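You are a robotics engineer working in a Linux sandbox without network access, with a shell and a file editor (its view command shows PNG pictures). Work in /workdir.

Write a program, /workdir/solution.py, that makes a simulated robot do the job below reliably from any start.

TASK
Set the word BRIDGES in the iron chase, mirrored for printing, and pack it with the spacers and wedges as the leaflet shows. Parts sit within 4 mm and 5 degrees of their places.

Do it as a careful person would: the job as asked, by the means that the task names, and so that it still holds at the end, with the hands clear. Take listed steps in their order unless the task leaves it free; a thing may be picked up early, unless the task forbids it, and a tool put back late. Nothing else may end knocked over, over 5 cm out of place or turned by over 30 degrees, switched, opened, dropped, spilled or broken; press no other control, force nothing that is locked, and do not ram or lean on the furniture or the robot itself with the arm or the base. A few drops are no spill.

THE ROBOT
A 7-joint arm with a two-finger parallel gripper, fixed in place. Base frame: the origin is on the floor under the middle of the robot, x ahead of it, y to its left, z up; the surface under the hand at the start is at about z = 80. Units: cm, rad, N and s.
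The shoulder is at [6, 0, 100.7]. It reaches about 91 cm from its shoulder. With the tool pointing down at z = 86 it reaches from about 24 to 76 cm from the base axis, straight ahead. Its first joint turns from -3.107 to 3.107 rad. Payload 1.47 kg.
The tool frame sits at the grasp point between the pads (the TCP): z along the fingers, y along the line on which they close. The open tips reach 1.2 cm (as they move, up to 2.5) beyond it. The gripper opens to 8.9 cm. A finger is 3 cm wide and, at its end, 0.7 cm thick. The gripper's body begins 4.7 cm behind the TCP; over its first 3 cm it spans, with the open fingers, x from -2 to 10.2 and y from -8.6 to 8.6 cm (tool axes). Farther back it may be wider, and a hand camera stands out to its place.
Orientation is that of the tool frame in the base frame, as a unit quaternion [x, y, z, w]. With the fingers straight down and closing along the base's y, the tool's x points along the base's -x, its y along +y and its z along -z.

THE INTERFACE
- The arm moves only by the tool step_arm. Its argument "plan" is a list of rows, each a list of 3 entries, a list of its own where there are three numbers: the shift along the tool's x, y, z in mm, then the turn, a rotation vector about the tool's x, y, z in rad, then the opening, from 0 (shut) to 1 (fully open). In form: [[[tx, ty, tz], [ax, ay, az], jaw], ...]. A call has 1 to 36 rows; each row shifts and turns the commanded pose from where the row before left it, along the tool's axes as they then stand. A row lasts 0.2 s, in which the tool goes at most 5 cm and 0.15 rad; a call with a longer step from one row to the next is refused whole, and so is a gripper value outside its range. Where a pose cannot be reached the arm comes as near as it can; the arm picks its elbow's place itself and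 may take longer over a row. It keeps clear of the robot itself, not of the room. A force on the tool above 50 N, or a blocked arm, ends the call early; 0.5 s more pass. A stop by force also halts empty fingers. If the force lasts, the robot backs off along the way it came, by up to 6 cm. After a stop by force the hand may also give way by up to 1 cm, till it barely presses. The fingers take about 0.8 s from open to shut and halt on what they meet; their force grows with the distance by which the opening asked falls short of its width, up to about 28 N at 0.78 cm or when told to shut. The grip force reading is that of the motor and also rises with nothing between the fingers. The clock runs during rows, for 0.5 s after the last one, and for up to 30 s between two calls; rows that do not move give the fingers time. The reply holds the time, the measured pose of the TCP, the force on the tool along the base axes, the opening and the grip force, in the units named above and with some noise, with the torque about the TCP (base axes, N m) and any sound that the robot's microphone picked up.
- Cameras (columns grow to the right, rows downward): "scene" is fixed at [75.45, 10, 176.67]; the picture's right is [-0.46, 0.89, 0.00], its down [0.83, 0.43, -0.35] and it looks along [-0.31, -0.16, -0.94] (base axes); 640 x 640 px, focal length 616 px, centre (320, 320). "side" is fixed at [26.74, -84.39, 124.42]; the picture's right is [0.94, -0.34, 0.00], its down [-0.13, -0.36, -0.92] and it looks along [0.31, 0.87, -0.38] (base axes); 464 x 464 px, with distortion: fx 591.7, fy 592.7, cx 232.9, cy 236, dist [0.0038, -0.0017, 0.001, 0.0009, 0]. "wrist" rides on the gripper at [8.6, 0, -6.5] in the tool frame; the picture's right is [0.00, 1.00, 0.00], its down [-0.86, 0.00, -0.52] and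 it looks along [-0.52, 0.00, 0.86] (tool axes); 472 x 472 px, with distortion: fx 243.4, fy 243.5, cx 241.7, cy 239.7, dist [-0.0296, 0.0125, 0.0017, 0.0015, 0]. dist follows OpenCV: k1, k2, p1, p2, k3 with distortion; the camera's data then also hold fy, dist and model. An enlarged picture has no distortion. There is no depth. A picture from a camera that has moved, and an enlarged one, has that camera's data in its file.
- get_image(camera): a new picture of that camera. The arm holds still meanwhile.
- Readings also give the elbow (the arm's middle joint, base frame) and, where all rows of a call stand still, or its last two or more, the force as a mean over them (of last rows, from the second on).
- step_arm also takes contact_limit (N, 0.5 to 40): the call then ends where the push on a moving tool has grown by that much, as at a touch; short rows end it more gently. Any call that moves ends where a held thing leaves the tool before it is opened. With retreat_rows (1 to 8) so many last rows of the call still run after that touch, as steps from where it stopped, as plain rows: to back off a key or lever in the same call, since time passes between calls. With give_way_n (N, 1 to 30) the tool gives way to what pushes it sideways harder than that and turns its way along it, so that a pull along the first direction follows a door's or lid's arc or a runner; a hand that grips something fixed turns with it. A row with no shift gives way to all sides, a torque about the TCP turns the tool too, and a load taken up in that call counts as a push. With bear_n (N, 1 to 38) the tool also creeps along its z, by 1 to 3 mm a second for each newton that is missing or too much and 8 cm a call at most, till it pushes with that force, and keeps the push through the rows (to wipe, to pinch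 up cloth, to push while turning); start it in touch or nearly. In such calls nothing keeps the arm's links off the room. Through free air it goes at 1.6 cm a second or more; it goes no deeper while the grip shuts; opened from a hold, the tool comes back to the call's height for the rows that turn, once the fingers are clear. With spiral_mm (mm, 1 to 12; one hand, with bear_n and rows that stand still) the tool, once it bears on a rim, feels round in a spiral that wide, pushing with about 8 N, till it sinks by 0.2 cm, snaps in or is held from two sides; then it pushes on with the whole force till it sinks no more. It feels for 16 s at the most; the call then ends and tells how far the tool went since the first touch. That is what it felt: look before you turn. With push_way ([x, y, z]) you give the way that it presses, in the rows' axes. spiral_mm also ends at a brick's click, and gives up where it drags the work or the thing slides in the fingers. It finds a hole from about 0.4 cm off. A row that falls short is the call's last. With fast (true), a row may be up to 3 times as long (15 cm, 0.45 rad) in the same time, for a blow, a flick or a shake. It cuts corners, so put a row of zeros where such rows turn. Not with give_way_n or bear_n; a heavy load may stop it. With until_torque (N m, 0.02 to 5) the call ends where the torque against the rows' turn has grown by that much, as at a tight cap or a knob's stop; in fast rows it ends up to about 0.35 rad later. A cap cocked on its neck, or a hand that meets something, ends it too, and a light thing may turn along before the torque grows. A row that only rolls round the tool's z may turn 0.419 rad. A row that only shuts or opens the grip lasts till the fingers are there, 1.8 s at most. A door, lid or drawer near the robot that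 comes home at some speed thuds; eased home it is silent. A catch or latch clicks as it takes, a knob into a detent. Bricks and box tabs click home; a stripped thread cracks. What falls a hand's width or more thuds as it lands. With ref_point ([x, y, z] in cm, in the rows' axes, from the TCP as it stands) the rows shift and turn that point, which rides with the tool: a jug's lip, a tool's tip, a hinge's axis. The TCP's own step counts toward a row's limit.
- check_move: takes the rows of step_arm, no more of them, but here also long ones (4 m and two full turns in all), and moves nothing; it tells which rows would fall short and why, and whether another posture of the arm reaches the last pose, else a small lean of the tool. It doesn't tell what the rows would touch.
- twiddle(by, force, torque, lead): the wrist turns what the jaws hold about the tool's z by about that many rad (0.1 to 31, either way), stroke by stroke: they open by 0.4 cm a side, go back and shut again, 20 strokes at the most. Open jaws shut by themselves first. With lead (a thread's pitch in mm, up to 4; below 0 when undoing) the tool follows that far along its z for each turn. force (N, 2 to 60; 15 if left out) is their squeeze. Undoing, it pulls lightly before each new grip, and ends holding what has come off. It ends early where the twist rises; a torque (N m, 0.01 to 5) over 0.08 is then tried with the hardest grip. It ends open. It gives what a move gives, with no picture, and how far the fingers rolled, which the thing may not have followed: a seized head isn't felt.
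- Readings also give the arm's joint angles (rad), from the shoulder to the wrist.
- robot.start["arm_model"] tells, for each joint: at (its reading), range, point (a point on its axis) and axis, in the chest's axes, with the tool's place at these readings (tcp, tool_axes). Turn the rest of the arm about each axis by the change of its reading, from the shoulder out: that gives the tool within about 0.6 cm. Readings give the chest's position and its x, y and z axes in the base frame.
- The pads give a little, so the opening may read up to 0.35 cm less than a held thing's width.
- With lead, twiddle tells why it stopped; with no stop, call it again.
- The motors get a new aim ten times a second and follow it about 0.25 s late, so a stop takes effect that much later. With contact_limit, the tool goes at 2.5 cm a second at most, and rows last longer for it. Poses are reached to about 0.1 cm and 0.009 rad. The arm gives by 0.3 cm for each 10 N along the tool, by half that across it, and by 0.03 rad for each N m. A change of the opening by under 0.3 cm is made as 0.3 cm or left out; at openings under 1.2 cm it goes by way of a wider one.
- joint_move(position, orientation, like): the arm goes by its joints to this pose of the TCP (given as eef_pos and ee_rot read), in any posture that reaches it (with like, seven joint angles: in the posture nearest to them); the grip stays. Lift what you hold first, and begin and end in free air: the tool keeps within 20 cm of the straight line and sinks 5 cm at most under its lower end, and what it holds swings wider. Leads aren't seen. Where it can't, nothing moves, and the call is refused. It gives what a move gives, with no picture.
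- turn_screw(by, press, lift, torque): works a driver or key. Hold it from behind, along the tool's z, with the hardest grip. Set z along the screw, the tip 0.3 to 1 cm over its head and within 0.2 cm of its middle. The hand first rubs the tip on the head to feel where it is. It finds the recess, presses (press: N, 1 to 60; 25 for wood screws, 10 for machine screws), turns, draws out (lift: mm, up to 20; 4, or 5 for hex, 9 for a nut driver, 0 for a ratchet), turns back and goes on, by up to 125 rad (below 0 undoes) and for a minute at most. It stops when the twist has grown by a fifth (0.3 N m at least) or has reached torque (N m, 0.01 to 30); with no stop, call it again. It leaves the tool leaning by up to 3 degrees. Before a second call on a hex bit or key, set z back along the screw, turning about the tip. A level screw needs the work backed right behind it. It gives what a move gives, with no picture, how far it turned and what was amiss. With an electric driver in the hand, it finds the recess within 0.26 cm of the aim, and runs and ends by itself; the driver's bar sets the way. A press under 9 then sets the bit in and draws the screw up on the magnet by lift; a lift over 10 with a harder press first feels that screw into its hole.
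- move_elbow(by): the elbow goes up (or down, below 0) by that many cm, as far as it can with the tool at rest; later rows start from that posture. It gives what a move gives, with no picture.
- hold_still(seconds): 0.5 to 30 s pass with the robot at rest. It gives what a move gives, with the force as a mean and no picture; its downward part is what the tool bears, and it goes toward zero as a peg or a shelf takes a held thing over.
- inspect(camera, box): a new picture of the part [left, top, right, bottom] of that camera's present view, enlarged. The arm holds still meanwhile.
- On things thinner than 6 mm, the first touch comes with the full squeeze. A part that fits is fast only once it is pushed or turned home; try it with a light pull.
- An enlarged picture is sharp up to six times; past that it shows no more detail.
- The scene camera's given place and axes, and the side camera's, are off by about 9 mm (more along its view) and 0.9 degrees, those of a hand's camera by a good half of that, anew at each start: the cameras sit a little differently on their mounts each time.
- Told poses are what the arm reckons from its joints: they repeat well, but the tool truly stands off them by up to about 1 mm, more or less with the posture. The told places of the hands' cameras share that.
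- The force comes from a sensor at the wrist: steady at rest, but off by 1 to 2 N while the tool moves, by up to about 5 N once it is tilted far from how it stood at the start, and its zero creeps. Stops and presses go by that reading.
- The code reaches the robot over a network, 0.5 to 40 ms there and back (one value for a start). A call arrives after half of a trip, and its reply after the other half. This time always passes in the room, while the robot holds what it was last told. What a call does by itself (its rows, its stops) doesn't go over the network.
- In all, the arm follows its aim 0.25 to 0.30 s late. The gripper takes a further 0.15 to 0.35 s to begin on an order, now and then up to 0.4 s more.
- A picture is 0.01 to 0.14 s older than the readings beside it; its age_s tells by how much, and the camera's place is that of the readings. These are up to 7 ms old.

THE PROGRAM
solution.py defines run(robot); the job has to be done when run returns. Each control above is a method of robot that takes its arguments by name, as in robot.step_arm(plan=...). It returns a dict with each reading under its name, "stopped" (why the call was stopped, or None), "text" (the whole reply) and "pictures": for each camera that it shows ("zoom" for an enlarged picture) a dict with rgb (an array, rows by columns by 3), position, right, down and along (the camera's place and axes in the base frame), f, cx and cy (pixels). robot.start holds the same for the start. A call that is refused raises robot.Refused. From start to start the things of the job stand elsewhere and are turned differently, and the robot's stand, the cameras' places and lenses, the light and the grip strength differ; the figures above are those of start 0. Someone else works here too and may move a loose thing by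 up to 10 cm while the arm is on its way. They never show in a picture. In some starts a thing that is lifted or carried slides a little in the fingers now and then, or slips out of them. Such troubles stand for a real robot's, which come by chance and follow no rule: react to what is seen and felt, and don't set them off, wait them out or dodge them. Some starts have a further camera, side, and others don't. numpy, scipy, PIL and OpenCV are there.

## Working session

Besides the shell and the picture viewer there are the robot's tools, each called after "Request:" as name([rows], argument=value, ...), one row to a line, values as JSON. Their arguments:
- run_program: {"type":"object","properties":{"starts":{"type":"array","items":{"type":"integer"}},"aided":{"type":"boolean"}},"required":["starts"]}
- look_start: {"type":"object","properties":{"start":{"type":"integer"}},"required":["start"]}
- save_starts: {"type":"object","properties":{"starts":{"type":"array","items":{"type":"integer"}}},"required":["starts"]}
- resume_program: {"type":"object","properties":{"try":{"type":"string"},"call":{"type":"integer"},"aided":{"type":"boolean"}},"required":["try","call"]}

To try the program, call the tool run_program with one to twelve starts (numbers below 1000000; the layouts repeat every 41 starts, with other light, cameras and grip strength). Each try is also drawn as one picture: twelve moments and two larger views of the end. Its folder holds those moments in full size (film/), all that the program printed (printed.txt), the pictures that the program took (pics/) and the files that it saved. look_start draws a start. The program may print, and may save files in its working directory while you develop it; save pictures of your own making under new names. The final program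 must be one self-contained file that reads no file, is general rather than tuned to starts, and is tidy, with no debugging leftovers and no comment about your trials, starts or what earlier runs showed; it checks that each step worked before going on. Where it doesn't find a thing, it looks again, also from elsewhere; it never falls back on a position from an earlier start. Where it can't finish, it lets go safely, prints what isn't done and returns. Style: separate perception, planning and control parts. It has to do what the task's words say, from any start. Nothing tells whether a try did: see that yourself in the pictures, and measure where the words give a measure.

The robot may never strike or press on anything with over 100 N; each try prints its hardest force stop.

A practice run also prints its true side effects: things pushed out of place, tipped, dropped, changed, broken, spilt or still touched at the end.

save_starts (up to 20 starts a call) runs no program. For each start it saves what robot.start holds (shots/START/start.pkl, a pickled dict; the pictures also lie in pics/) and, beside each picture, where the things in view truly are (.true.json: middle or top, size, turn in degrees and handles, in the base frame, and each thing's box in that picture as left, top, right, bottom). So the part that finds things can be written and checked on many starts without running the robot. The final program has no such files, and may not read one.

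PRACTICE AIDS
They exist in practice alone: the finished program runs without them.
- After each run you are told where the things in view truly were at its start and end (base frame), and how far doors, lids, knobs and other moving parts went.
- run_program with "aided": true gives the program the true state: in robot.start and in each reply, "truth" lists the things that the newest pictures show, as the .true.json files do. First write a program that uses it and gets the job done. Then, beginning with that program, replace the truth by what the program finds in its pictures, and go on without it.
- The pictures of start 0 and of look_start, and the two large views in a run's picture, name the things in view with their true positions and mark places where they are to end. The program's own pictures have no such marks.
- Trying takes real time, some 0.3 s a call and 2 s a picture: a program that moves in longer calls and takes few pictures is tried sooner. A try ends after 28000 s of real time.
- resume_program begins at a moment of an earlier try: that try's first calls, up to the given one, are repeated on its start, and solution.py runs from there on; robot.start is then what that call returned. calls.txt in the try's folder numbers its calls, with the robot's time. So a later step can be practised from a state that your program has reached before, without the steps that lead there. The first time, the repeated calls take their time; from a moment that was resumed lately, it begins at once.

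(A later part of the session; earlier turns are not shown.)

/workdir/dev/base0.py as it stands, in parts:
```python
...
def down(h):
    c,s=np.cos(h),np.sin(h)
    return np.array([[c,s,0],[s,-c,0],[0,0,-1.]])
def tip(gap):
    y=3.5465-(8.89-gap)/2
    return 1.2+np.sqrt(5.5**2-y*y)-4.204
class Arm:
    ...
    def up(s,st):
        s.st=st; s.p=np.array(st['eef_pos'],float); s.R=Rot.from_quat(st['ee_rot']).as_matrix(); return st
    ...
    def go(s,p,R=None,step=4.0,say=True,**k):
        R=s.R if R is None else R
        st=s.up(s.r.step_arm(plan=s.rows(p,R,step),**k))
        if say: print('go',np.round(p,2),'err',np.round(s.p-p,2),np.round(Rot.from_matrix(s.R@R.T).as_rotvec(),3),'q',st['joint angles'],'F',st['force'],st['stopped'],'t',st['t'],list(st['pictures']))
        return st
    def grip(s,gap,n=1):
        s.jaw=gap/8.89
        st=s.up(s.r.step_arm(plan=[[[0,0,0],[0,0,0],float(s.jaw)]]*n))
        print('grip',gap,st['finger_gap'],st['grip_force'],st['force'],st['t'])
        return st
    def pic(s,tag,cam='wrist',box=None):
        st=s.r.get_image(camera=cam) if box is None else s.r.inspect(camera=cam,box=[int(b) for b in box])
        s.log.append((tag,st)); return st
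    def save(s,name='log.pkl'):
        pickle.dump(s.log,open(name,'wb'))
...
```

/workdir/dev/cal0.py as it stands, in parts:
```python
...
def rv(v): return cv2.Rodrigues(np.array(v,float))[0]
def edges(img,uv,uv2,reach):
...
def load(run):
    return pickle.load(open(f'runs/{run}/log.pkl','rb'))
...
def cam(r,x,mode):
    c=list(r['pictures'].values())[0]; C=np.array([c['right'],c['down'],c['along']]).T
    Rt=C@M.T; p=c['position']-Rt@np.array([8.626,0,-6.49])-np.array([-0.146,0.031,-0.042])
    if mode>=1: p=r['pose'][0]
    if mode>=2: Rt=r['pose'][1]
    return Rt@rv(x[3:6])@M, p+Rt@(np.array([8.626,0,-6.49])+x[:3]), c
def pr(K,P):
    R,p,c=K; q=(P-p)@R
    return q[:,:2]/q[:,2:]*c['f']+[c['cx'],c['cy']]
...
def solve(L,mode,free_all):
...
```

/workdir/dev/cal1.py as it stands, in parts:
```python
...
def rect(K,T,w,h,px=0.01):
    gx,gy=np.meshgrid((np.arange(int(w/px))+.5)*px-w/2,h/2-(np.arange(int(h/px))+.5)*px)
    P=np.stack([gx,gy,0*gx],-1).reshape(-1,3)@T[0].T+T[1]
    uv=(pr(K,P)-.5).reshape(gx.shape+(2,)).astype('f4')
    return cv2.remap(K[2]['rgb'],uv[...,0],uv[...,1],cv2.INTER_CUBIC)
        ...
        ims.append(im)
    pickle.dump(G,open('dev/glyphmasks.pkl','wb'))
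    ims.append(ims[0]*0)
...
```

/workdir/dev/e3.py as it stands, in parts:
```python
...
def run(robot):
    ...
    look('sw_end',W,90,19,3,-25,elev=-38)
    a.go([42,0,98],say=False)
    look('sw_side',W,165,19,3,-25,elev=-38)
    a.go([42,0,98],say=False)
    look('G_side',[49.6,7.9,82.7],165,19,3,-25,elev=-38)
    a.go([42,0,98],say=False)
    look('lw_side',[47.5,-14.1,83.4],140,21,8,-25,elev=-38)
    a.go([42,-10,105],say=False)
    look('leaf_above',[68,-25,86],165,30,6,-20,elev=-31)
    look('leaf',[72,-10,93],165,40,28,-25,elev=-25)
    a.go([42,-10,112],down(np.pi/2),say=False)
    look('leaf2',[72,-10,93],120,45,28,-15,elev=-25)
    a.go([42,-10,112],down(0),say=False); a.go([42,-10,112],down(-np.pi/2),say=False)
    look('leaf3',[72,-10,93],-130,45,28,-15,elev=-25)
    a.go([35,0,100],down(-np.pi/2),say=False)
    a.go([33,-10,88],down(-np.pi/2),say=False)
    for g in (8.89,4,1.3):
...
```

View /workdir/pics/m1.png

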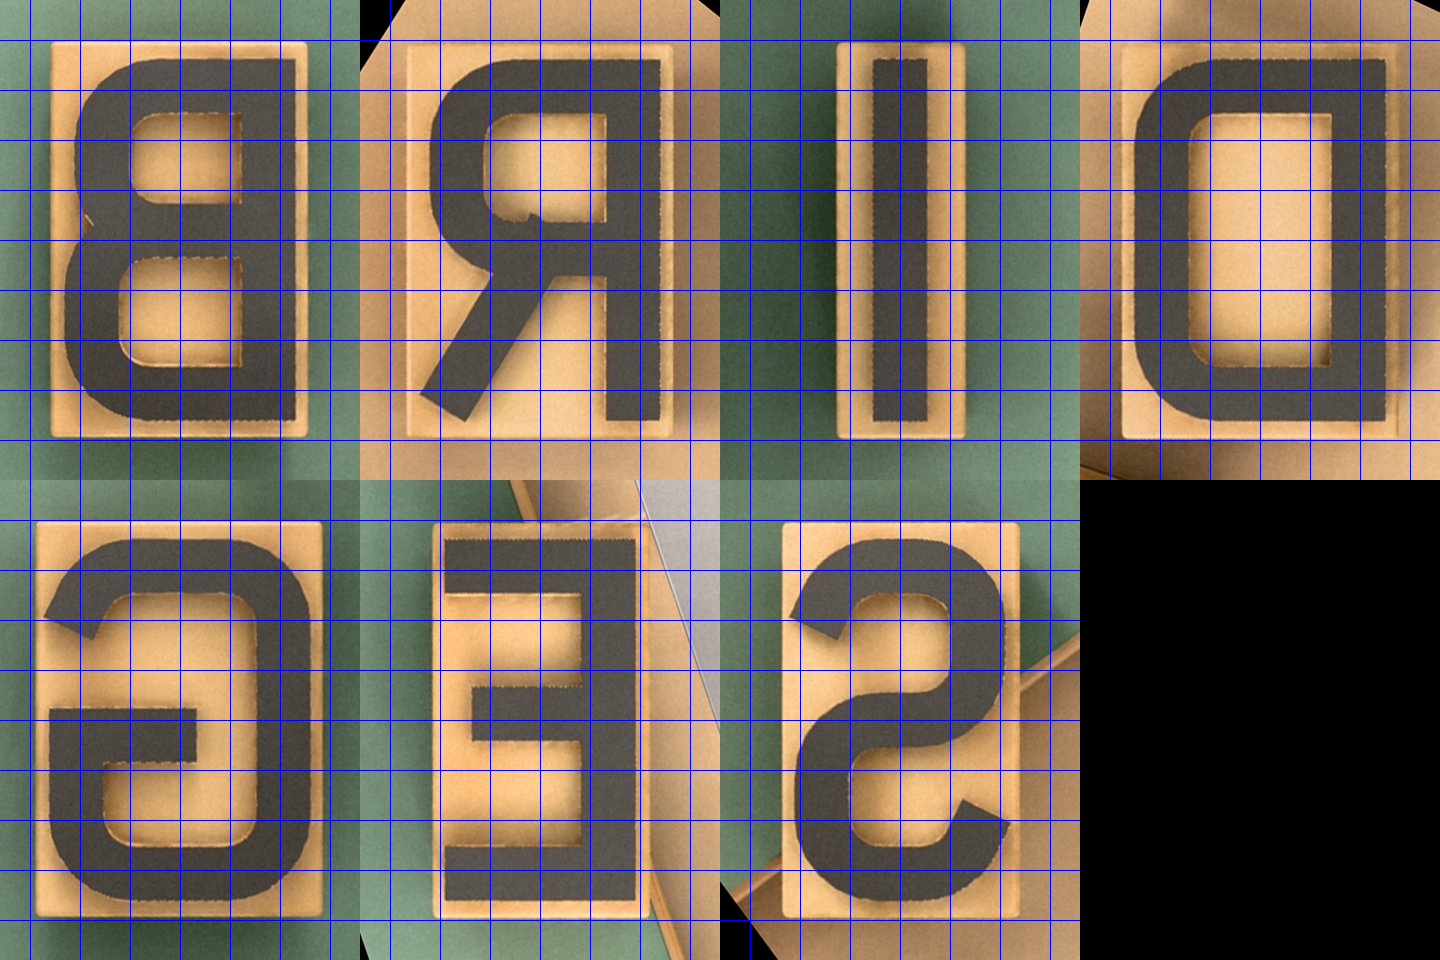

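```bash
cd /workdir; cat > dev/cal2.py <<'EOF'
from cal1 import *
STROKES={
 'B':[[(.87,-1.8),(.87,1.8)],[(1.14,1.53),(-.77,1.53),(-.77,.09),(1.14,.09)],[(1.14,.09),(-.87,.09),(-.87,-1.53),(1.14,-1.53)]],
 'R':[[(.92,-1.8),(.92,1.8)],[(1.19,1.53),(-.82,1.53),(-.82,-.09),(1.19,-.09)],[(.07,0),(-.95,-1.66)]],
 'I':[[(0,-1.8),(0,1.8)]],
 'D':[[(.97,-1.8),(.97,1.8)],[(1.24,1.53),(-.97,1.53),(-.97,-1.53),(1.24,-1.53)]],
 'G':[[(-1.09,.92),(-.8,1.53),(1.02,1.53),(1.02,-1.53),(-1.02,-1.53),(-1.02,.11)],[(-1.29,-.15),(.16,-.15)]],
 'E':[[(.68,-1.8),(.68,1.8)],[(.95,1.53),(-.95,1.53)],[(.95,.06),(-.68,.06)],[(.95,-1.53),(-.95,-1.53)]],
 'S':[[(-.84,.92),(-.55,1.53),(.77,1.53),(.77,0),(-.77,0),(-.77,-1.53),(.55,-1.53),(.84,-.92)]]}
def mask(n,cut):
    m=np.zeros((480,360),'u1')
    for s in STROKES[n]:
        s=np.array(s); line=[s[0]]
        for a,b,c in zip(s,s[1:],s[2:]):
            p=b+(a-b)*min(.5,cut/np.linalg.norm(a-b)); q=b+(c-b)*min(.5,cut/np.linalg.norm(c-b))
            line+=[(1-t)**2*p+2*t*(1-t)*b+t*t*q for t in np.linspace(0.01,.99,9)]
        line=np.array(line+[s[-1]]); d=np.diff(line,axis=0); d/=np.linalg.norm(d,axis=1)[:,None]
        t=np.r_[d[:1],d[:-1]+d[1:],d[-1:]]; t/=np.linalg.norm(t,axis=1)[:,None]; nn=t[:,::-1]*[1,-1]*.265
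        P=np.r_[line+nn,(line-nn)[::-1]]
        cv2.fillPoly(m,[np.round((P*[100,-100]+[179.5,239.5])*16).astype('i4')],1,shift=4)
    return m
G=pickle.load(open('dev/glyphmasks.pkl','rb'))
for cut in (.5,.6,.7,.8,.9): print(cut,[int((mask(n,cut)!=G[n.lower()]).sum()) for n in STROKES])
top=np.hstack([np.dstack([mask(n,.7),G[n.lower()],G[n.lower()]])[::2,::2]*255 for n in STROKES])
def grid(im,w,h,px):
    im=im.copy()
    for g in np.arange(-10,10,.5):
        c=(0,0,255) if g%1==0 else (120,200,255)
        cv2.line(im,(int((w/2+g)/px),0),(int((w/2+g)/px),2000),c if g else (255,0,0),1); cv2.line(im,(0,int((h/2-g)/px)),(2000,int((h/2-g)/px)),c if g else (255,0,0),1)
    return im
def fr(x,y): x=np.array(x,float);y=np.array(y,float); return np.array([x,y,np.cross(x,y)]).T
px=.0125
W=np.array([47.45,-1.6,81.5]); ims=[]
ims.append(grid(rect(cam(L6['sw_end'],X,0),(fr([1,0,0],[0,0,1]),W+[0,1.9,2]),4,5,px),4,5,px))
ims.append(grid(rect(cam(L6['sw_end'],X,0),(fr([1,0,0],[0,0,1]),W+[0,1.2,2]),4,5,px),4,5,px))
ims.append(grid(rect(cam(L6['sw_side'],X,0),(fr([0,1,0],[0,0,1]),W+[-.6,0,2]),5,5,px),5,5,px))
ims.append(grid(rect(cam(L6['sw_top'],X,0),(fr([1,0,0],[0,1,0]),W+[0,0,3.7]),2.75,5,px),2.75,5,px))
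mid=np.hstack(ims); ims=[]
for g in ('fing4','fing1.3'):
    r=L6[g]; K=cam(r,X,1); p,R,gap=r['pose']; print(gap)
    ims.append(grid(rect(K,(R@fr([0,1,0],[0,0,1]),p+R@[1.5,gap/2,0]),4,5.5,px),4,5.5,px))
    ims.append(grid(rect(K,(R@fr([0,1,0],[0,0,1]),p+R@[0.85,gap/2,0]),3.875,5.5,px),3.875,5.5,px))
bot=np.hstack(ims); w=min(top.shape[1],mid.shape[1],bot.shape[1])
cv2.imwrite('pics/m1.png',np.vstack([top[:,:w],mid[:,:w],bot[:,:w]])[...,::-1])
# leaflet: triangulate through edge fit
def Wl(x):
    E=[];T=[]
    for u in np.linspace(.03,.97,40):
        E+=[[(u-.5)*x[5],x[6],0],[(u-.5)*x[5],0,0],[x[5]/2,u*x[6],0],[-x[5]/2,u*x[6],0]]; T+=[[1,0,0],[1,0,0],[0,1,0],[0,1,0]]
    R=rv([0,0,x[3]])@rv([x[4],0,0]); return np.array(E)@R.T+x[:3],np.array(T)@R.T
for sl in (55,60,65):
  x=np.array([64.8,-10.5,80.2,-np.pi/2,np.radians(sl),42,26.3/np.sin(np.radians(sl))])
  for reach in (16,12,8,5,3,2):
    obs=[];P,T=Wl(x)
    for t in ('leaf','leaf2','leaf3','full'):
        K=cam(L6[t],X,0); uv=pr(K,P); ok=(uv>5).all(1)&(uv<467).all(1)&((P-K[1])@K[0][:,2]>1); n,q,g=edges(K[2]['rgb'].astype('f4'),uv[ok],pr(K,P+.05*T)[ok],reach); obs.append((K,ok,n,q))
    f=lambda x:np.concatenate([((pr(K,Wl(x)[0][ok])-q)*n).sum(1) for K,ok,n,q in obs])
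    for it in range(3):
        r0=f(x); J=np.array([(f(x+1e-4*e)-r0)/1e-4 for e in np.eye(7)]).T; ww=1/(1+(r0/(reach/4))**2)
        x-=np.linalg.solve(J.T@(J*ww[:,None])+np.diag([0,0,100,0,0,0,0]),J.T@(ww*r0))
  print('leaflet',x,np.degrees(x[4]),np.median(abs(f(x))),Wl(x)[0].max(0))
im=L6['leaf_above']['pictures']['zoom']['rgb']
H=cv2.getPerspectiveTransform(np.float32([[379.5,319],[38.5,369.5],[23,211],[355,151.5]]),np.float32([[0,0],[22.4,0],[22.4,10.7],[0,10.7]])*50+50)
cv2.imwrite('pics/m2.png',grid(cv2.warpPerspective(im,H,(1220,635),flags=cv2.INTER_CUBIC),24.4,12.7,.02)[...,::-1] if 0 else cv2.warpPerspective(im,H,(1220,635),flags=cv2.INTER_CUBIC)[...,::-1])
EOF
python3 dev/cal2.py
```

```text
0.5 [4038, 3765, 1334, 4020, 4477, 2604, 3976]
0.6 [3205, 3199, 1334, 3493, 3809, 2604, 2921]
0.7 [3310, 2772, 1334, 3238, 3626, 2604, 2302]
0.8 [4594, 3616, 1334, 4235, 5230, 2604, 3024]
0.9 [5304, 4065, 1334, 5244, 6661, 2604, 3024]
3.96
1.29
leaflet [ 64.6   -10.517  80.473  -1.578   1.045  42.075  30.107] 59.89310241021193 0.28805743864378663 [ 79.851  10.516 106.518]
leaflet [ 64.599 -10.517  80.473  -1.578   1.045  42.075  30.106] 59.89109326812535 0.29409211863475515 [ 79.852  10.516 106.517]
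leaflet [ 64.601 -10.517  80.471  -1.578   1.045  42.075  30.107] 59.897145052767385 0.28573328975856427 [ 79.851  10.516 106.517]
```

View /workdir/pics/m1.png

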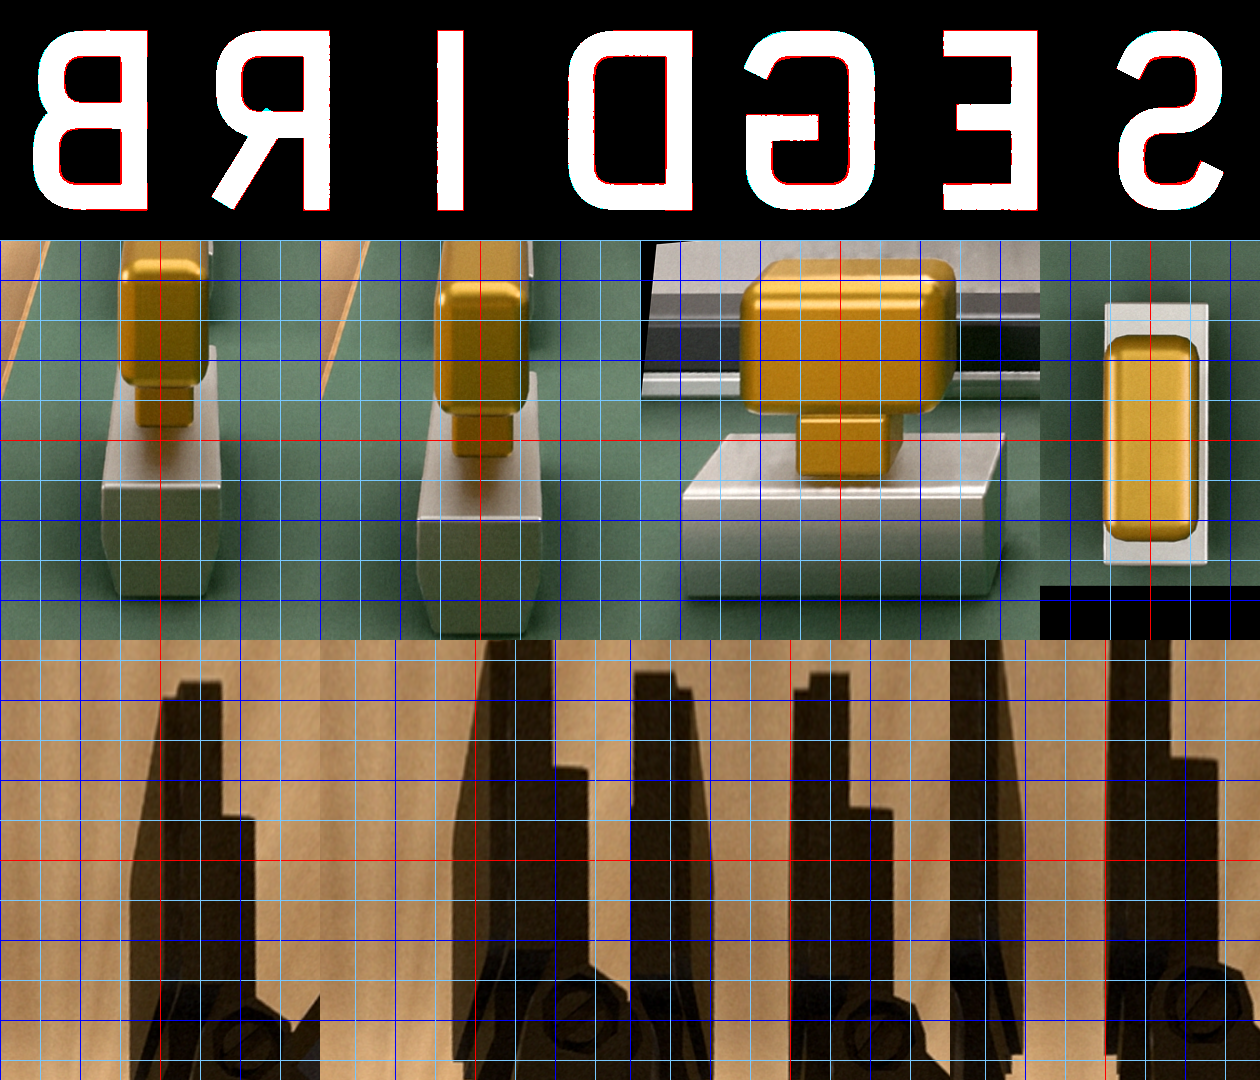

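View /workdir/pics/m2.png

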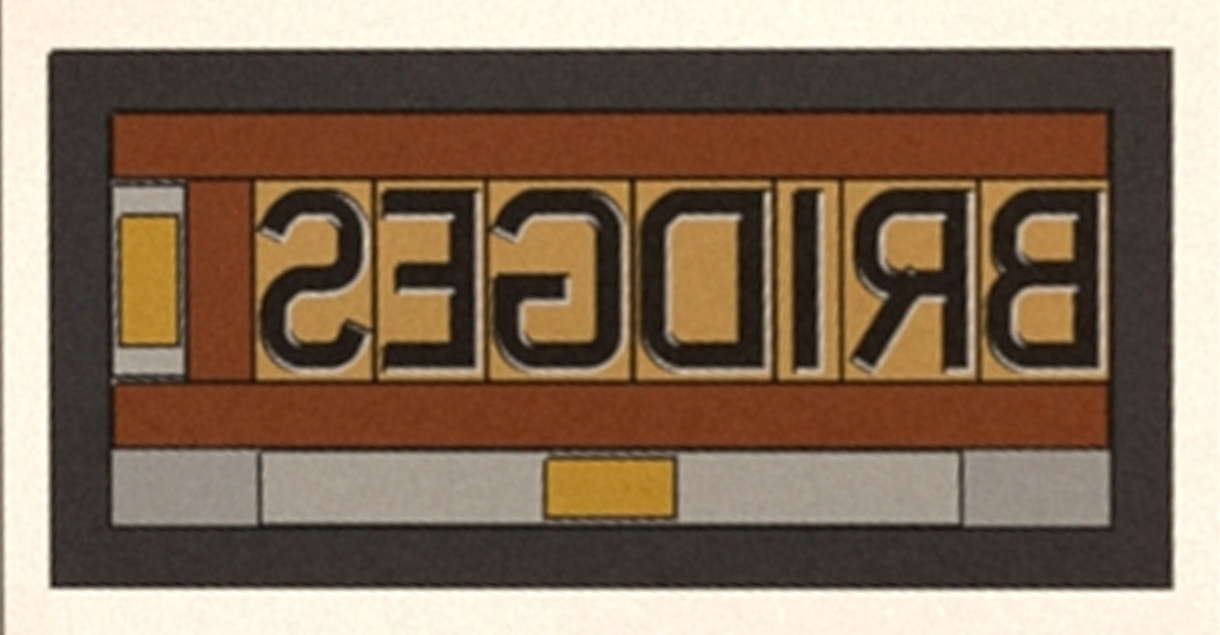

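```bash
cd /workdir
cat > dev/e4.py <<'EOF'
def run(robot):
    a=Arm(robot); R=down(np.pi/2)
    def tr(st,n): return [(t['centre'],t['yaw'],t['tilt'],t['foot_top_z']) for t in st['truth'] if t['name']==n]
    def step(d,n=1,**k):
        d=R.T@np.array(d)*10
        return a.up(robot.step_arm(plan=[[list(map(float,d)),[0,0,0],a.jaw]]*n,**k))
    a.go([42,0,100],R,say=False); a.go([57,-9,90],R,say=False); a.grip(2.0)
    for i in range(4): step([0,0,0]); print('zero',a.p,a.st['ee_rot'])
    for ax in (1,0,2):
        for sg in (1,-1):
            o=[]
            for i in range(7): step(np.eye(3)[ax]*0.02*sg); o.append(a.p.copy())
            print('small',ax,sg,[list(map(float,np.round(x-[57,-9,90],2))) for x in o])
    a.go([41,-26,90],R,say=False)
    for depth in (0.3,0.7,1.1,1.35):
        z=81.5-depth+tip(2.0); a.go([41.9,-26,z],R,say=False); st=step([0.04,0,0],36,contact_limit=1.5)
        print('board side depth',depth,'outer',round(44.6-a.p[0]-1.0,2),a.p,st['force'],bool(st['stopped']))
    a.go([41,-26,90],R,say=False); a.go([57,-9,90],R,say=False)
    for lim,sp in ((0.6,0.03),(1.0,0.03),(1.0,0.1),(1.5,0.05),(2.0,0.05)):
        a.go([57.3,-16.9,81.87+0.3+tip(2.0)],R,say=False); st=step([0,-sp,0],int(1.0/sp),contact_limit=lim)
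        print('chase wall',lim,sp,a.p,st['force'],bool(st['stopped']),st['t'])
    a.go([57,-9,90],R,say=False); print(tr(a.pic('x'),'iron chase'))
    # shallow grip of a long spacer
    a.go([55.9,-32.8,90],R,say=False); a.grip(2.4); print(tr(a.pic('x'),'long spacer'))
    a.go([55.9,-32.8,83.1-0.6+tip(1.3)],R); a.grip(0); a.go([55.9,-32.8,89],R); r=a.pic('held',box=[0,0,472,472]); r['pose']=(a.p,a.R,a.st['finger_gap']); print(tr(r,'long spacer'),a.st['finger_gap'],a.st['force'])
    a.go([60.3,-9.1,86.2],R); r=a.pic('held2',box=[0,0,472,472]); r['pose']=(a.p,a.R,a.st['finger_gap']); print(tr(r,'long spacer'))
    for off in (0.3,0.12,0.06,0,-0.06,-0.12):
        a.go([60.3,-9.1+off,85.7],R,say=False); st=step([0,0,-0.05],20,contact_limit=1.0)
        r=a.pic('ins',box=[160,0,330,170]); print('insert',off,a.p,st['force'],st['wrist_torque'],bool(st['stopped']),tr(r,'long spacer')[-1:])
        step([0,0,0.3],3)
    a.go([60.3,-9.1,85.7],R,say=False); st=step([0,0,-0.05],30,contact_limit=1.0); print(a.p,st['stopped'])
    a.grip(1.9); a.go([60.3,-9.1,92],R); r=a.pic('after',box=[0,0,472,472]); print(tr(r,'long spacer'),tr(r,'iron chase'))
    # letter
    a.grip(5.2); Rb=down(np.radians(94)); a.go([49.6,14.4,90],Rb); a.go([49.6,14.4,81.5+1.1+tip(4)],Rb); a.grip(0); a.go([49.6,14.4,89],Rb)
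    r=a.pic('heldB',box=[120,170,360,410]); r['pose']=(a.p,a.R,a.st['finger_gap']); print(tr(r,'letter b block'),a.st['force'])
    a.go([56.9,-17.4,89],R); a.go([56.9,-17.4,85.9],R);  r=a.pic('heldB2',box=[120,170,360,410]); r['pose']=(a.p,a.R,a.st['finger_gap'])
    st=step([0,0,-0.05],20,contact_limit=1.5); print(a.p,st['stopped']); a.grip(4.4); a.go([56.9,-17.4,90],R); r=a.pic('afterB',box=[0,0,472,472]); print(tr(r,'letter b block'))
    a.grip(3.8); a.go([47.5,-1.6,90],R); a.go([47.5,-1.6,81.5+2.4+tip(2.6)],R); a.grip(0); a.go([47.5,-1.6,90],R); print(a.up(robot.hold_still(seconds=1))['force']); r=a.pic('heldW',box=[120,170,360,410]); r['pose']=(a.p,a.R,a.st['finger_gap'])
    a.save()
EOF
cat dev/base0.py dev/e4.py > solution.py
```

```text
(no output)
```

Request:
run_program(starts=[0], aided=true)

```text
start 0: the program ran to its end; ended at 165 s after 130 calls; force stops 0; side effects: wedge end is still touched; picture: runs/007_start0/film.png
truly, at the start (base frame, cm): long spacer middle [60.6, -32.8, 82.3], turned -90.0 degrees; letter b block middle [49.6, 14.4, 82.7], turned -86.0 degrees; letter r block middle [67.2, 19.2, 81.2], turned 167.0 degrees; letter i block middle [56.9, 6.6, 82.7], turned 81.0 degrees; letter d block middle [41.6, 24.5, 81.2], turned 109.0 degrees; letter g block middle [49.6, 7.9, 82.7], turned -87.0 degrees; letter e block middle [58.2, 24.3, 82.7], turned 71.0 degrees; letter s block middle [45.1, -36.8, 82.7], turned -126.0 degrees; short spacer middle [49.0, -23.5, 82.3], turned 108.0 degrees; long spacer middle [55.9, -32.8, 82.3], turned -90.0 degrees; short wedge middle [47.5, -1.6, 83.4], turned -90.0 degrees; long wedge middle [47.5, -14.1, 83.4], turned -90.0 degrees; iron chase middle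 [57.3, -9.1, 82.1], turned -90.0 degrees; typesetting board middle [54.1, -9.1, 80.7], turned -90.0 degrees; printing forme leaflet middle [74.4, -10.5, 93.3], turned -90.0 degrees; loan card middle [58.0, 30.0, 80.1], turned -180.0 degrees
truly, at the end (base frame, cm): long spacer middle [60.6, -32.8, 82.3], turned -90.0 degrees; letter b block middle [56.9, -17.4, 83.1], turned -90.0 degrees; letter r block middle [67.2, 19.2, 81.2], turned 167.0 degrees; letter i block middle [56.9, 6.6, 82.7], turned 81.0 degrees; letter d block middle [41.6, 24.5, 81.2], turned 109.0 degrees; letter g block middle [49.6, 7.9, 82.7], turned -87.0 degrees; letter e block middle [58.2, 24.3, 82.7], turned 71.0 degrees; letter s block middle [45.1, -36.8, 82.7], turned -126.0 degrees; short spacer middle [49.0, -23.5, 82.3], turned 108.0 degrees; long spacer middle [52.0, -32.9, 82.3], turned -90.0 degrees; short wedge middle [47.5, -1.6, 87.1], turned -90.0 degrees; long wedge middle [47.5, -14.1, 83.4], turned -90.0 degrees; typesetting board middle [54.1, -9.1, 80.7], turned -90.0 degrees; iron chase middle [57.3, -9.1, 82.1], turned -90.0 degrees; printing forme leaflet middle [74.4, -10.5, 93.3], turned -90.0 degrees; loan card middle [58.0, 30.0, 80.1], turned -180.0 degrees
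.1] [0.01, -0.02, 0.0] False [([52.0, -32.9, 82.3], -90.0, 0, [81.5, 83.1])]
[60.18 -9.1  84.46] stopped in row 28: the force on the tool changed by as much as was asked; the commanded pose now lies on the row's line, as far along as the tool got
grip 1.9 1.92 0.0 [-2.3, 0.0, 2.0] 141.5
go [60.3 -9.1 92. ] err [ 0.05  0.01 -0.19] [0.001 0.007 0.   ] q [0.6, 0.469, -0.906, 1.761, 0.407, 1.117, -2.009] F [-0.3, -0.1, -0.5] None t 142.5 []
[([60.6, -32.8, 82.3], -90.0, 0, [81.5, 83.1]), ([52.0, -32.9, 82.3], -90.0, 0, [81.5, 83.1])] [([57.3, -9.1, 82.1], -90.0, 0, [81.5, 82.8])]
grip 5.2 5.22 0.0 [-0.2, -0.5, -0.1] 144.1
go [49.6 14.4 90. ] err [-0.13 -0.08 -0.08] [-0.001 -0.004  0.005] q [1.189, 0.065, -0.878, 2.197, 0.059, 0.901, -1.372] F [0.2, -0.2, -0.2] None t 146.0 []
go [49.6  14.4  84.98] err [0.   0.06 0.04] [-0.     0.003 -0.   ] q [1.194, 0.209, -0.89, 2.238, 0.23, 0.787, -1.489] F [0.0, -0.1, 0.2] None t 146.9 []
grip 0 4.0 28.0 [0.0, -0.2, 0.0] 148.8
go [49.6 14.4 89. ] err [ 0.01 -0.08 -0.03] [-0.     0.003 -0.   ] q [1.222, 0.105, -0.92, 2.201, 0.108, 0.883, -1.403] F [0.3, -0.2, -0.3] None t 149.6 []
[([49.6, 14.3, 86.6], -86.0, 0, [85.4, 87.8])] [0.3, -0.2, -0.3]
go [ 56.9 -17.4  89. ] err [ 0.09  0.04 -0.13] [ 0.006 -0.006  0.   ] q [0.497, 0.48, -0.948, 1.868, 0.463, 1.026, -2.213] F [0.4, 0.0, -0.4] None t 151.9 []
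go [ 56.9 -17.4  85.9] err [-0.04 -0.03  0.06] [ 0.     0.003 -0.001] q [0.469, 0.522, -0.906, 1.895, 0.496, 0.967, -2.232] F [0.2, 0.0, 0.0] None t 152.8 []
[ 56.83 -17.41  85.42] stopped in row 13: the force on the tool changed by as much as was asked; the commanded pose now lies on the row's line, as far along as the tool got
grip 4.4 4.4 0.0 [0.0, 0.0, 0.1] 157.1
go [ 56.9 -17.4  90. ] err [0.02 0.   0.01] [ 0.     0.003 -0.001] q [0.489, 0.456, -0.937, 1.852, 0.421, 1.049, -2.185] F [0.2, 0.0, 0.0] None t 158.1 []
[([56.9, -17.4, 83.1], -90.0, 0, [81.9, 84.2])]
grip 3.8 3.81 0.0 [0.1, -0.2, 0.0] 159.0
go [47.5 -1.6 90. ] err [-0.12 -0.02 -0.07] [-0.008 -0.006  0.   ] q [0.984, -0.185, -0.998, 2.356, -0.211, 0.892, -1.443] F [-0.1, 0.0, 0.0] None t 160.6 []
go [47.5  -1.6  86.38] err [ 0.04 -0.02  0.01] [0.004 0.001 0.003] q [1.021, -0.051, -1.059, 2.391, -0.058, 0.778, -1.569] F [-0.4, -0.2, -0.4] None t 161.3 []
grip 0 1.18 28.1 [-0.1, -0.3, -0.2] 162.7
go [47.5 -1.6 90. ] err [-0.03  0.1  -0.12] [0.004 0.001 0.003] q [0.99, -0.171, -1.005, 2.347, -0.18, 0.897, -1.47] F [0.1, -0.3, -0.4] None t 163.4 []
[0.1, -0.3, -0.7]
```

```bash
cd /workdir && ls && ls dev runs && cat runs/007_start0/printed.txt | head -150
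```

```text
dev
pics
runs
shots
solution.py
start0
dev:
base0.py
cal0.py
cal1.py
cal2.py
e1.py
e2.py
e3.py
e4.py
glyphmasks.pkl
mont.py
tools_truth.py

runs:
002_start1
003_start1
004_start0
005_start0
006_start0
007_start0
grip 2.0 2.0 0.1 [-0.2, -0.3, 0.0] 6.7
zero [57.07 -8.96 90.09] [0.707, 0.707, 0.001, 0.0]
zero [57.07 -8.96 90.09] [0.707, 0.707, 0.001, 0.0]
zero [57.07 -8.96 90.09] [0.707, 0.707, 0.001, 0.0]
zero [57.07 -8.96 90.09] [0.707, 0.707, 0.001, 0.0]
small 1 1 [[0.07, 0.04, 0.09], [0.07, 0.04, 0.09], [0.03, 0.09, 0.08], [0.03, 0.09, 0.08], [0.03, 0.1, 0.08], [0.03, 0.1, 0.08], [0.03, 0.09, 0.08]]
small 1 -1 [[0.03, 0.1, 0.08], [0.03, 0.1, 0.08], [0.03, 0.09, 0.08], [0.03, 0.1, 0.08], [0.03, 0.1, 0.08], [0.1, 0.04, 0.07], [0.09, 0.03, 0.07]]
small 0 1 [[0.09, 0.03, 0.07], [0.09, 0.03, 0.07], [0.09, 0.03, 0.07], [0.09, 0.03, 0.07], [0.17, 0.09, 0.09], [0.16, 0.07, 0.09], [0.16, 0.07, 0.09]]
small 0 -1 [[0.16, 0.07, 0.09], [0.16, 0.07, 0.09], [0.16, 0.07, 0.09], [0.07, 0.02, 0.07], [0.08, 0.03, 0.08], [0.07, 0.03, 0.08], [0.07, 0.03, 0.08]]
small 2 1 [[0.07, 0.03, 0.08], [0.08, 0.03, 0.08], [0.07, 0.03, 0.08], [0.08, 0.03, 0.19], [0.07, 0.03, 0.18], [0.07, 0.02, 0.18], [0.07, 0.02, 0.18]]
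small 2 -1 [[0.07, 0.03, 0.18], [0.07, 0.03, 0.18], [0.07, 0.03, 0.18], [0.07, 0.03, 0.18], [0.08, 0.04, 0.06], [0.07, 0.03, 0.06], [0.07, 0.03, 0.07]]
board side depth 0.3 outer 0.78 [ 42.82 -26.1   83.69] [-1.0, -0.5, 0.3] True
board side depth 0.7 outer 0.83 [ 42.77 -25.96  83.26] [-1.0, -0.2, 0.2] True
board side depth 1.1 outer 1.37 [ 42.23 -26.06  83.23] [-1.5, 0.3, 3.1] True
board side depth 1.35 outer 1.45 [ 42.15 -26.05  83.17] [-1.8, 0.2, 0.4] True
chase wall 0.6 0.03 [ 57.29 -17.01  84.65] [-0.1, -0.2, -0.1] True 63.9
chase wall 1.0 0.03 [ 57.26 -17.58  84.62] [-0.3, 0.1, 0.1] True 70.8
chase wall 1.0 0.1 [ 57.35 -17.61  84.71] [0.1, 0.2, 0.1] True 73.9
chase wall 1.5 0.05 [ 57.28 -17.6   84.67] [0.0, 0.3, 0.1] True 78.8
chase wall 2.0 0.05 [ 57.28 -17.61  84.67] [-0.1, 0.2, 0.0] True 83.4
[([57.3, -9.1, 82.1], -90.0, 0, [81.5, 82.8])]
grip 2.4 2.41 0.0 [-0.3, -0.1, 0.0] 87.9
[([60.6, -32.8, 82.3], -90.0, 0, [81.5, 83.1]), ([52.0, -32.9, 82.3], -90.0, 0, [81.5, 83.1])]
go [ 55.9  -32.8   84.99] err [ 0.02 -0.01  0.1 ] [ 0.001  0.001 -0.003] q [0.058, 0.723, -0.827, 1.607, 0.585, 1.079, -2.503] F [-0.1, -0.5, 0.3] None t 88.9 []
grip 0 0.0 22.3 [-0.4, -0.3, -0.2] 90.2
go [ 55.9 -32.8  89. ] err [-0.04  0.03 -0.02] [ 0.001 -0.001  0.   ] q [0.082, 0.679, -0.878, 1.573, 0.559, 1.157, -2.489] F [0.2, 0.0, -0.4] None t 91.0 []
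[([60.6, -32.8, 82.3], -90.0, 0, [81.5, 83.1]), ([52.0, -32.9, 82.3], -90.0, 0, [81.5, 83.1])] 0.0 [0.2, 0.0, -0.4]
go [60.3 -9.1 86.2] err [ 0.   -0.14 -0.01] [ 0.001 -0.001  0.   ] q [0.581, 0.55, -0.873, 1.834, 0.503, 0.993, -2.072] F [0.0, 0.0, 0.1] None t 93.8 []
[([60.6, -32.8, 82.3], -90.0, 0, [81.5, 83.1]), ([52.0, -32.9, 82.3], -90.0, 0, [81.5, 83.1])]
insert 0.3 [60.28 -8.74 84.71] [0.0, -0.2, 0.4] [0.01, 0.0, 0.01] False [([52.0, -32.9, 82.3], -90.0, 0, [81.5, 83.1])]
insert 0.12 [60.31 -8.96 84.65] [-0.1, -0.3, 0.1] [0.02, -0.02, 0.01] False [([52.0, -32.9, 82.3], -90.0, 0, [81.5, 83.1])]
insert 0.06 [60.31 -9.1  84.7 ] [-0.2, -0.2, 0.3] [0.01, -0.04, 0.0] False [([52.0, -32.9, 82.3], -90.0, 0, [81.5, 83.1])]
insert 0 [60.33 -9.17 84.59] [-0.4, -0.3, -0.1] [0.04, -0.07, 0.01] False [([52.0, -32.9, 82.3], -90.0, 0, [81.5, 83.1])]
insert -0.06 [60.31 -9.09 84.69] [-0.2, -0.5, 0.0] [0.06, -0.04, 0.01] False [([52.0, -32.9, 82.3], -90.0, 0, [81.5, 83.1])]
insert -0.12 [60.18 -9.26 84.72] [-0.2, -0.1, 0.1] [0.01, -0.02, 0.0] False [([52.0, -32.9, 82.3], -90.0, 0, [81.5, 83.1])]
[60.18 -9.1  84.46] stopped in row 28: the force on the tool changed by as much as was asked; the commanded pose now lies on the row's line, as far along as the tool got
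grip 1.9 1.92 0.0 [-2.3, 0.0, 2.0] 141.5
go [60.3 -9.1 92. ] err [ 0.05  0.01 -0.19] [0.001 0.007 0.   ] q [0.6, 0.469, -0.906, 1.761, 0.407, 1.117, -2.009] F [-0.3, -0.1, -0.5] None t 142.5 []
[([60.6, -32.8, 82.3], -90.0, 0, [81.5, 83.1]), ([52.0, -32.9, 82.3], -90.0, 0, [81.5, 83.1])] [([57.3, -9.1, 82.1], -90.0, 0, [81.5, 82.8])]
grip 5.2 5.22 0.0 [-0.2, -0.5, -0.1] 144.1
go [49.6 14.4 90. ] err [-0.13 -0.08 -0.08] [-0.001 -0.004  0.005] q [1.189, 0.065, -0.878, 2.197, 0.059, 0.901, -1.372] F [0.2, -0.2, -0.2] None t 146.0 []
go [49.6  14.4  84.98] err [0.   0.06 0.04] [-0.     0.003 -0.   ] q [1.194, 0.209, -0.89, 2.238, 0.23, 0.787, -1.489] F [0.0, -0.1, 0.2] None t 146.9 []
grip 0 4.0 28.0 [0.0, -0.2, 0.0] 148.8
go [49.6 14.4 89. ] err [ 0.01 -0.08 -0.03] [-0.     0.003 -0.   ] q [1.222, 0.105, -0.92, 2.201, 0.108, 0.883, -1.403] F [0.3, -0.2, -0.3] None t 149.6 []
[([49.6, 14.3, 86.6], -86.0, 0, [85.4, 87.8])] [0.3, -0.2, -0.3]
go [ 56.9 -17.4  89. ] err [ 0.09  0.04 -0.13] [ 0.006 -0.006  0.   ] q [0.497, 0.48, -0.948, 1.868, 0.463, 1.026, -2.213] F [0.4, 0.0, -0.4] None t 151.9 []
go [ 56.9 -17.4  85.9] err [-0.04 -0.03  0.06] [ 0.     0.003 -0.001] q [0.469, 0.522, -0.906, 1.895, 0.496, 0.967, -2.232] F [0.2, 0.0, 0.0] None t 152.8 []
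[ 56.83 -17.41  85.42] stopped in row 13: the force on the tool changed by as much as was asked; the commanded pose now lies on the row's line, as far along as the tool got
grip 4.4 4.4 0.0 [0.0, 0.0, 0.1] 157.1
go [ 56.9 -17.4  90. ] err [0.02 0.   0.01] [ 0.     0.003 -0.001] q [0.489, 0.456, -0.937, 1.852, 0.421, 1.049, -2.185] F [0.2, 0.0, 0.0] None t 158.1 []
[([56.9, -17.4, 83.1], -90.0, 0, [81.9, 84.2])]
grip 3.8 3.81 0.0 [0.1, -0.2, 0.0] 159.0
go [47.5 -1.6 90. ] err [-0.12 -0.02 -0.07] [-0.008 -0.006  0.   ] q [0.984, -0.185, -0.998, 2.356, -0.211, 0.892, -1.443] F [-0.1, 0.0, 0.0] None t 160.6 []
go [47.5  -1.6  86.38] err [ 0.04 -0.02  0.01] [0.004 0.001 0.003] q [1.021, -0.051, -1.059, 2.391, -0.058, 0.778, -1.569] F [-0.4, -0.2, -0.4] None t 161.3 []
grip 0 1.18 28.1 [-0.1, -0.3, -0.2] 162.7
go [47.5 -1.6 90. ] err [-0.03  0.1  -0.12] [0.004 0.001 0.003] q [0.99, -0.171, -1.005, 2.347, -0.18, 0.897, -1.47] F [0.1, -0.3, -0.4] None t 163.4 []
[0.1, -0.3, -0.7]
```

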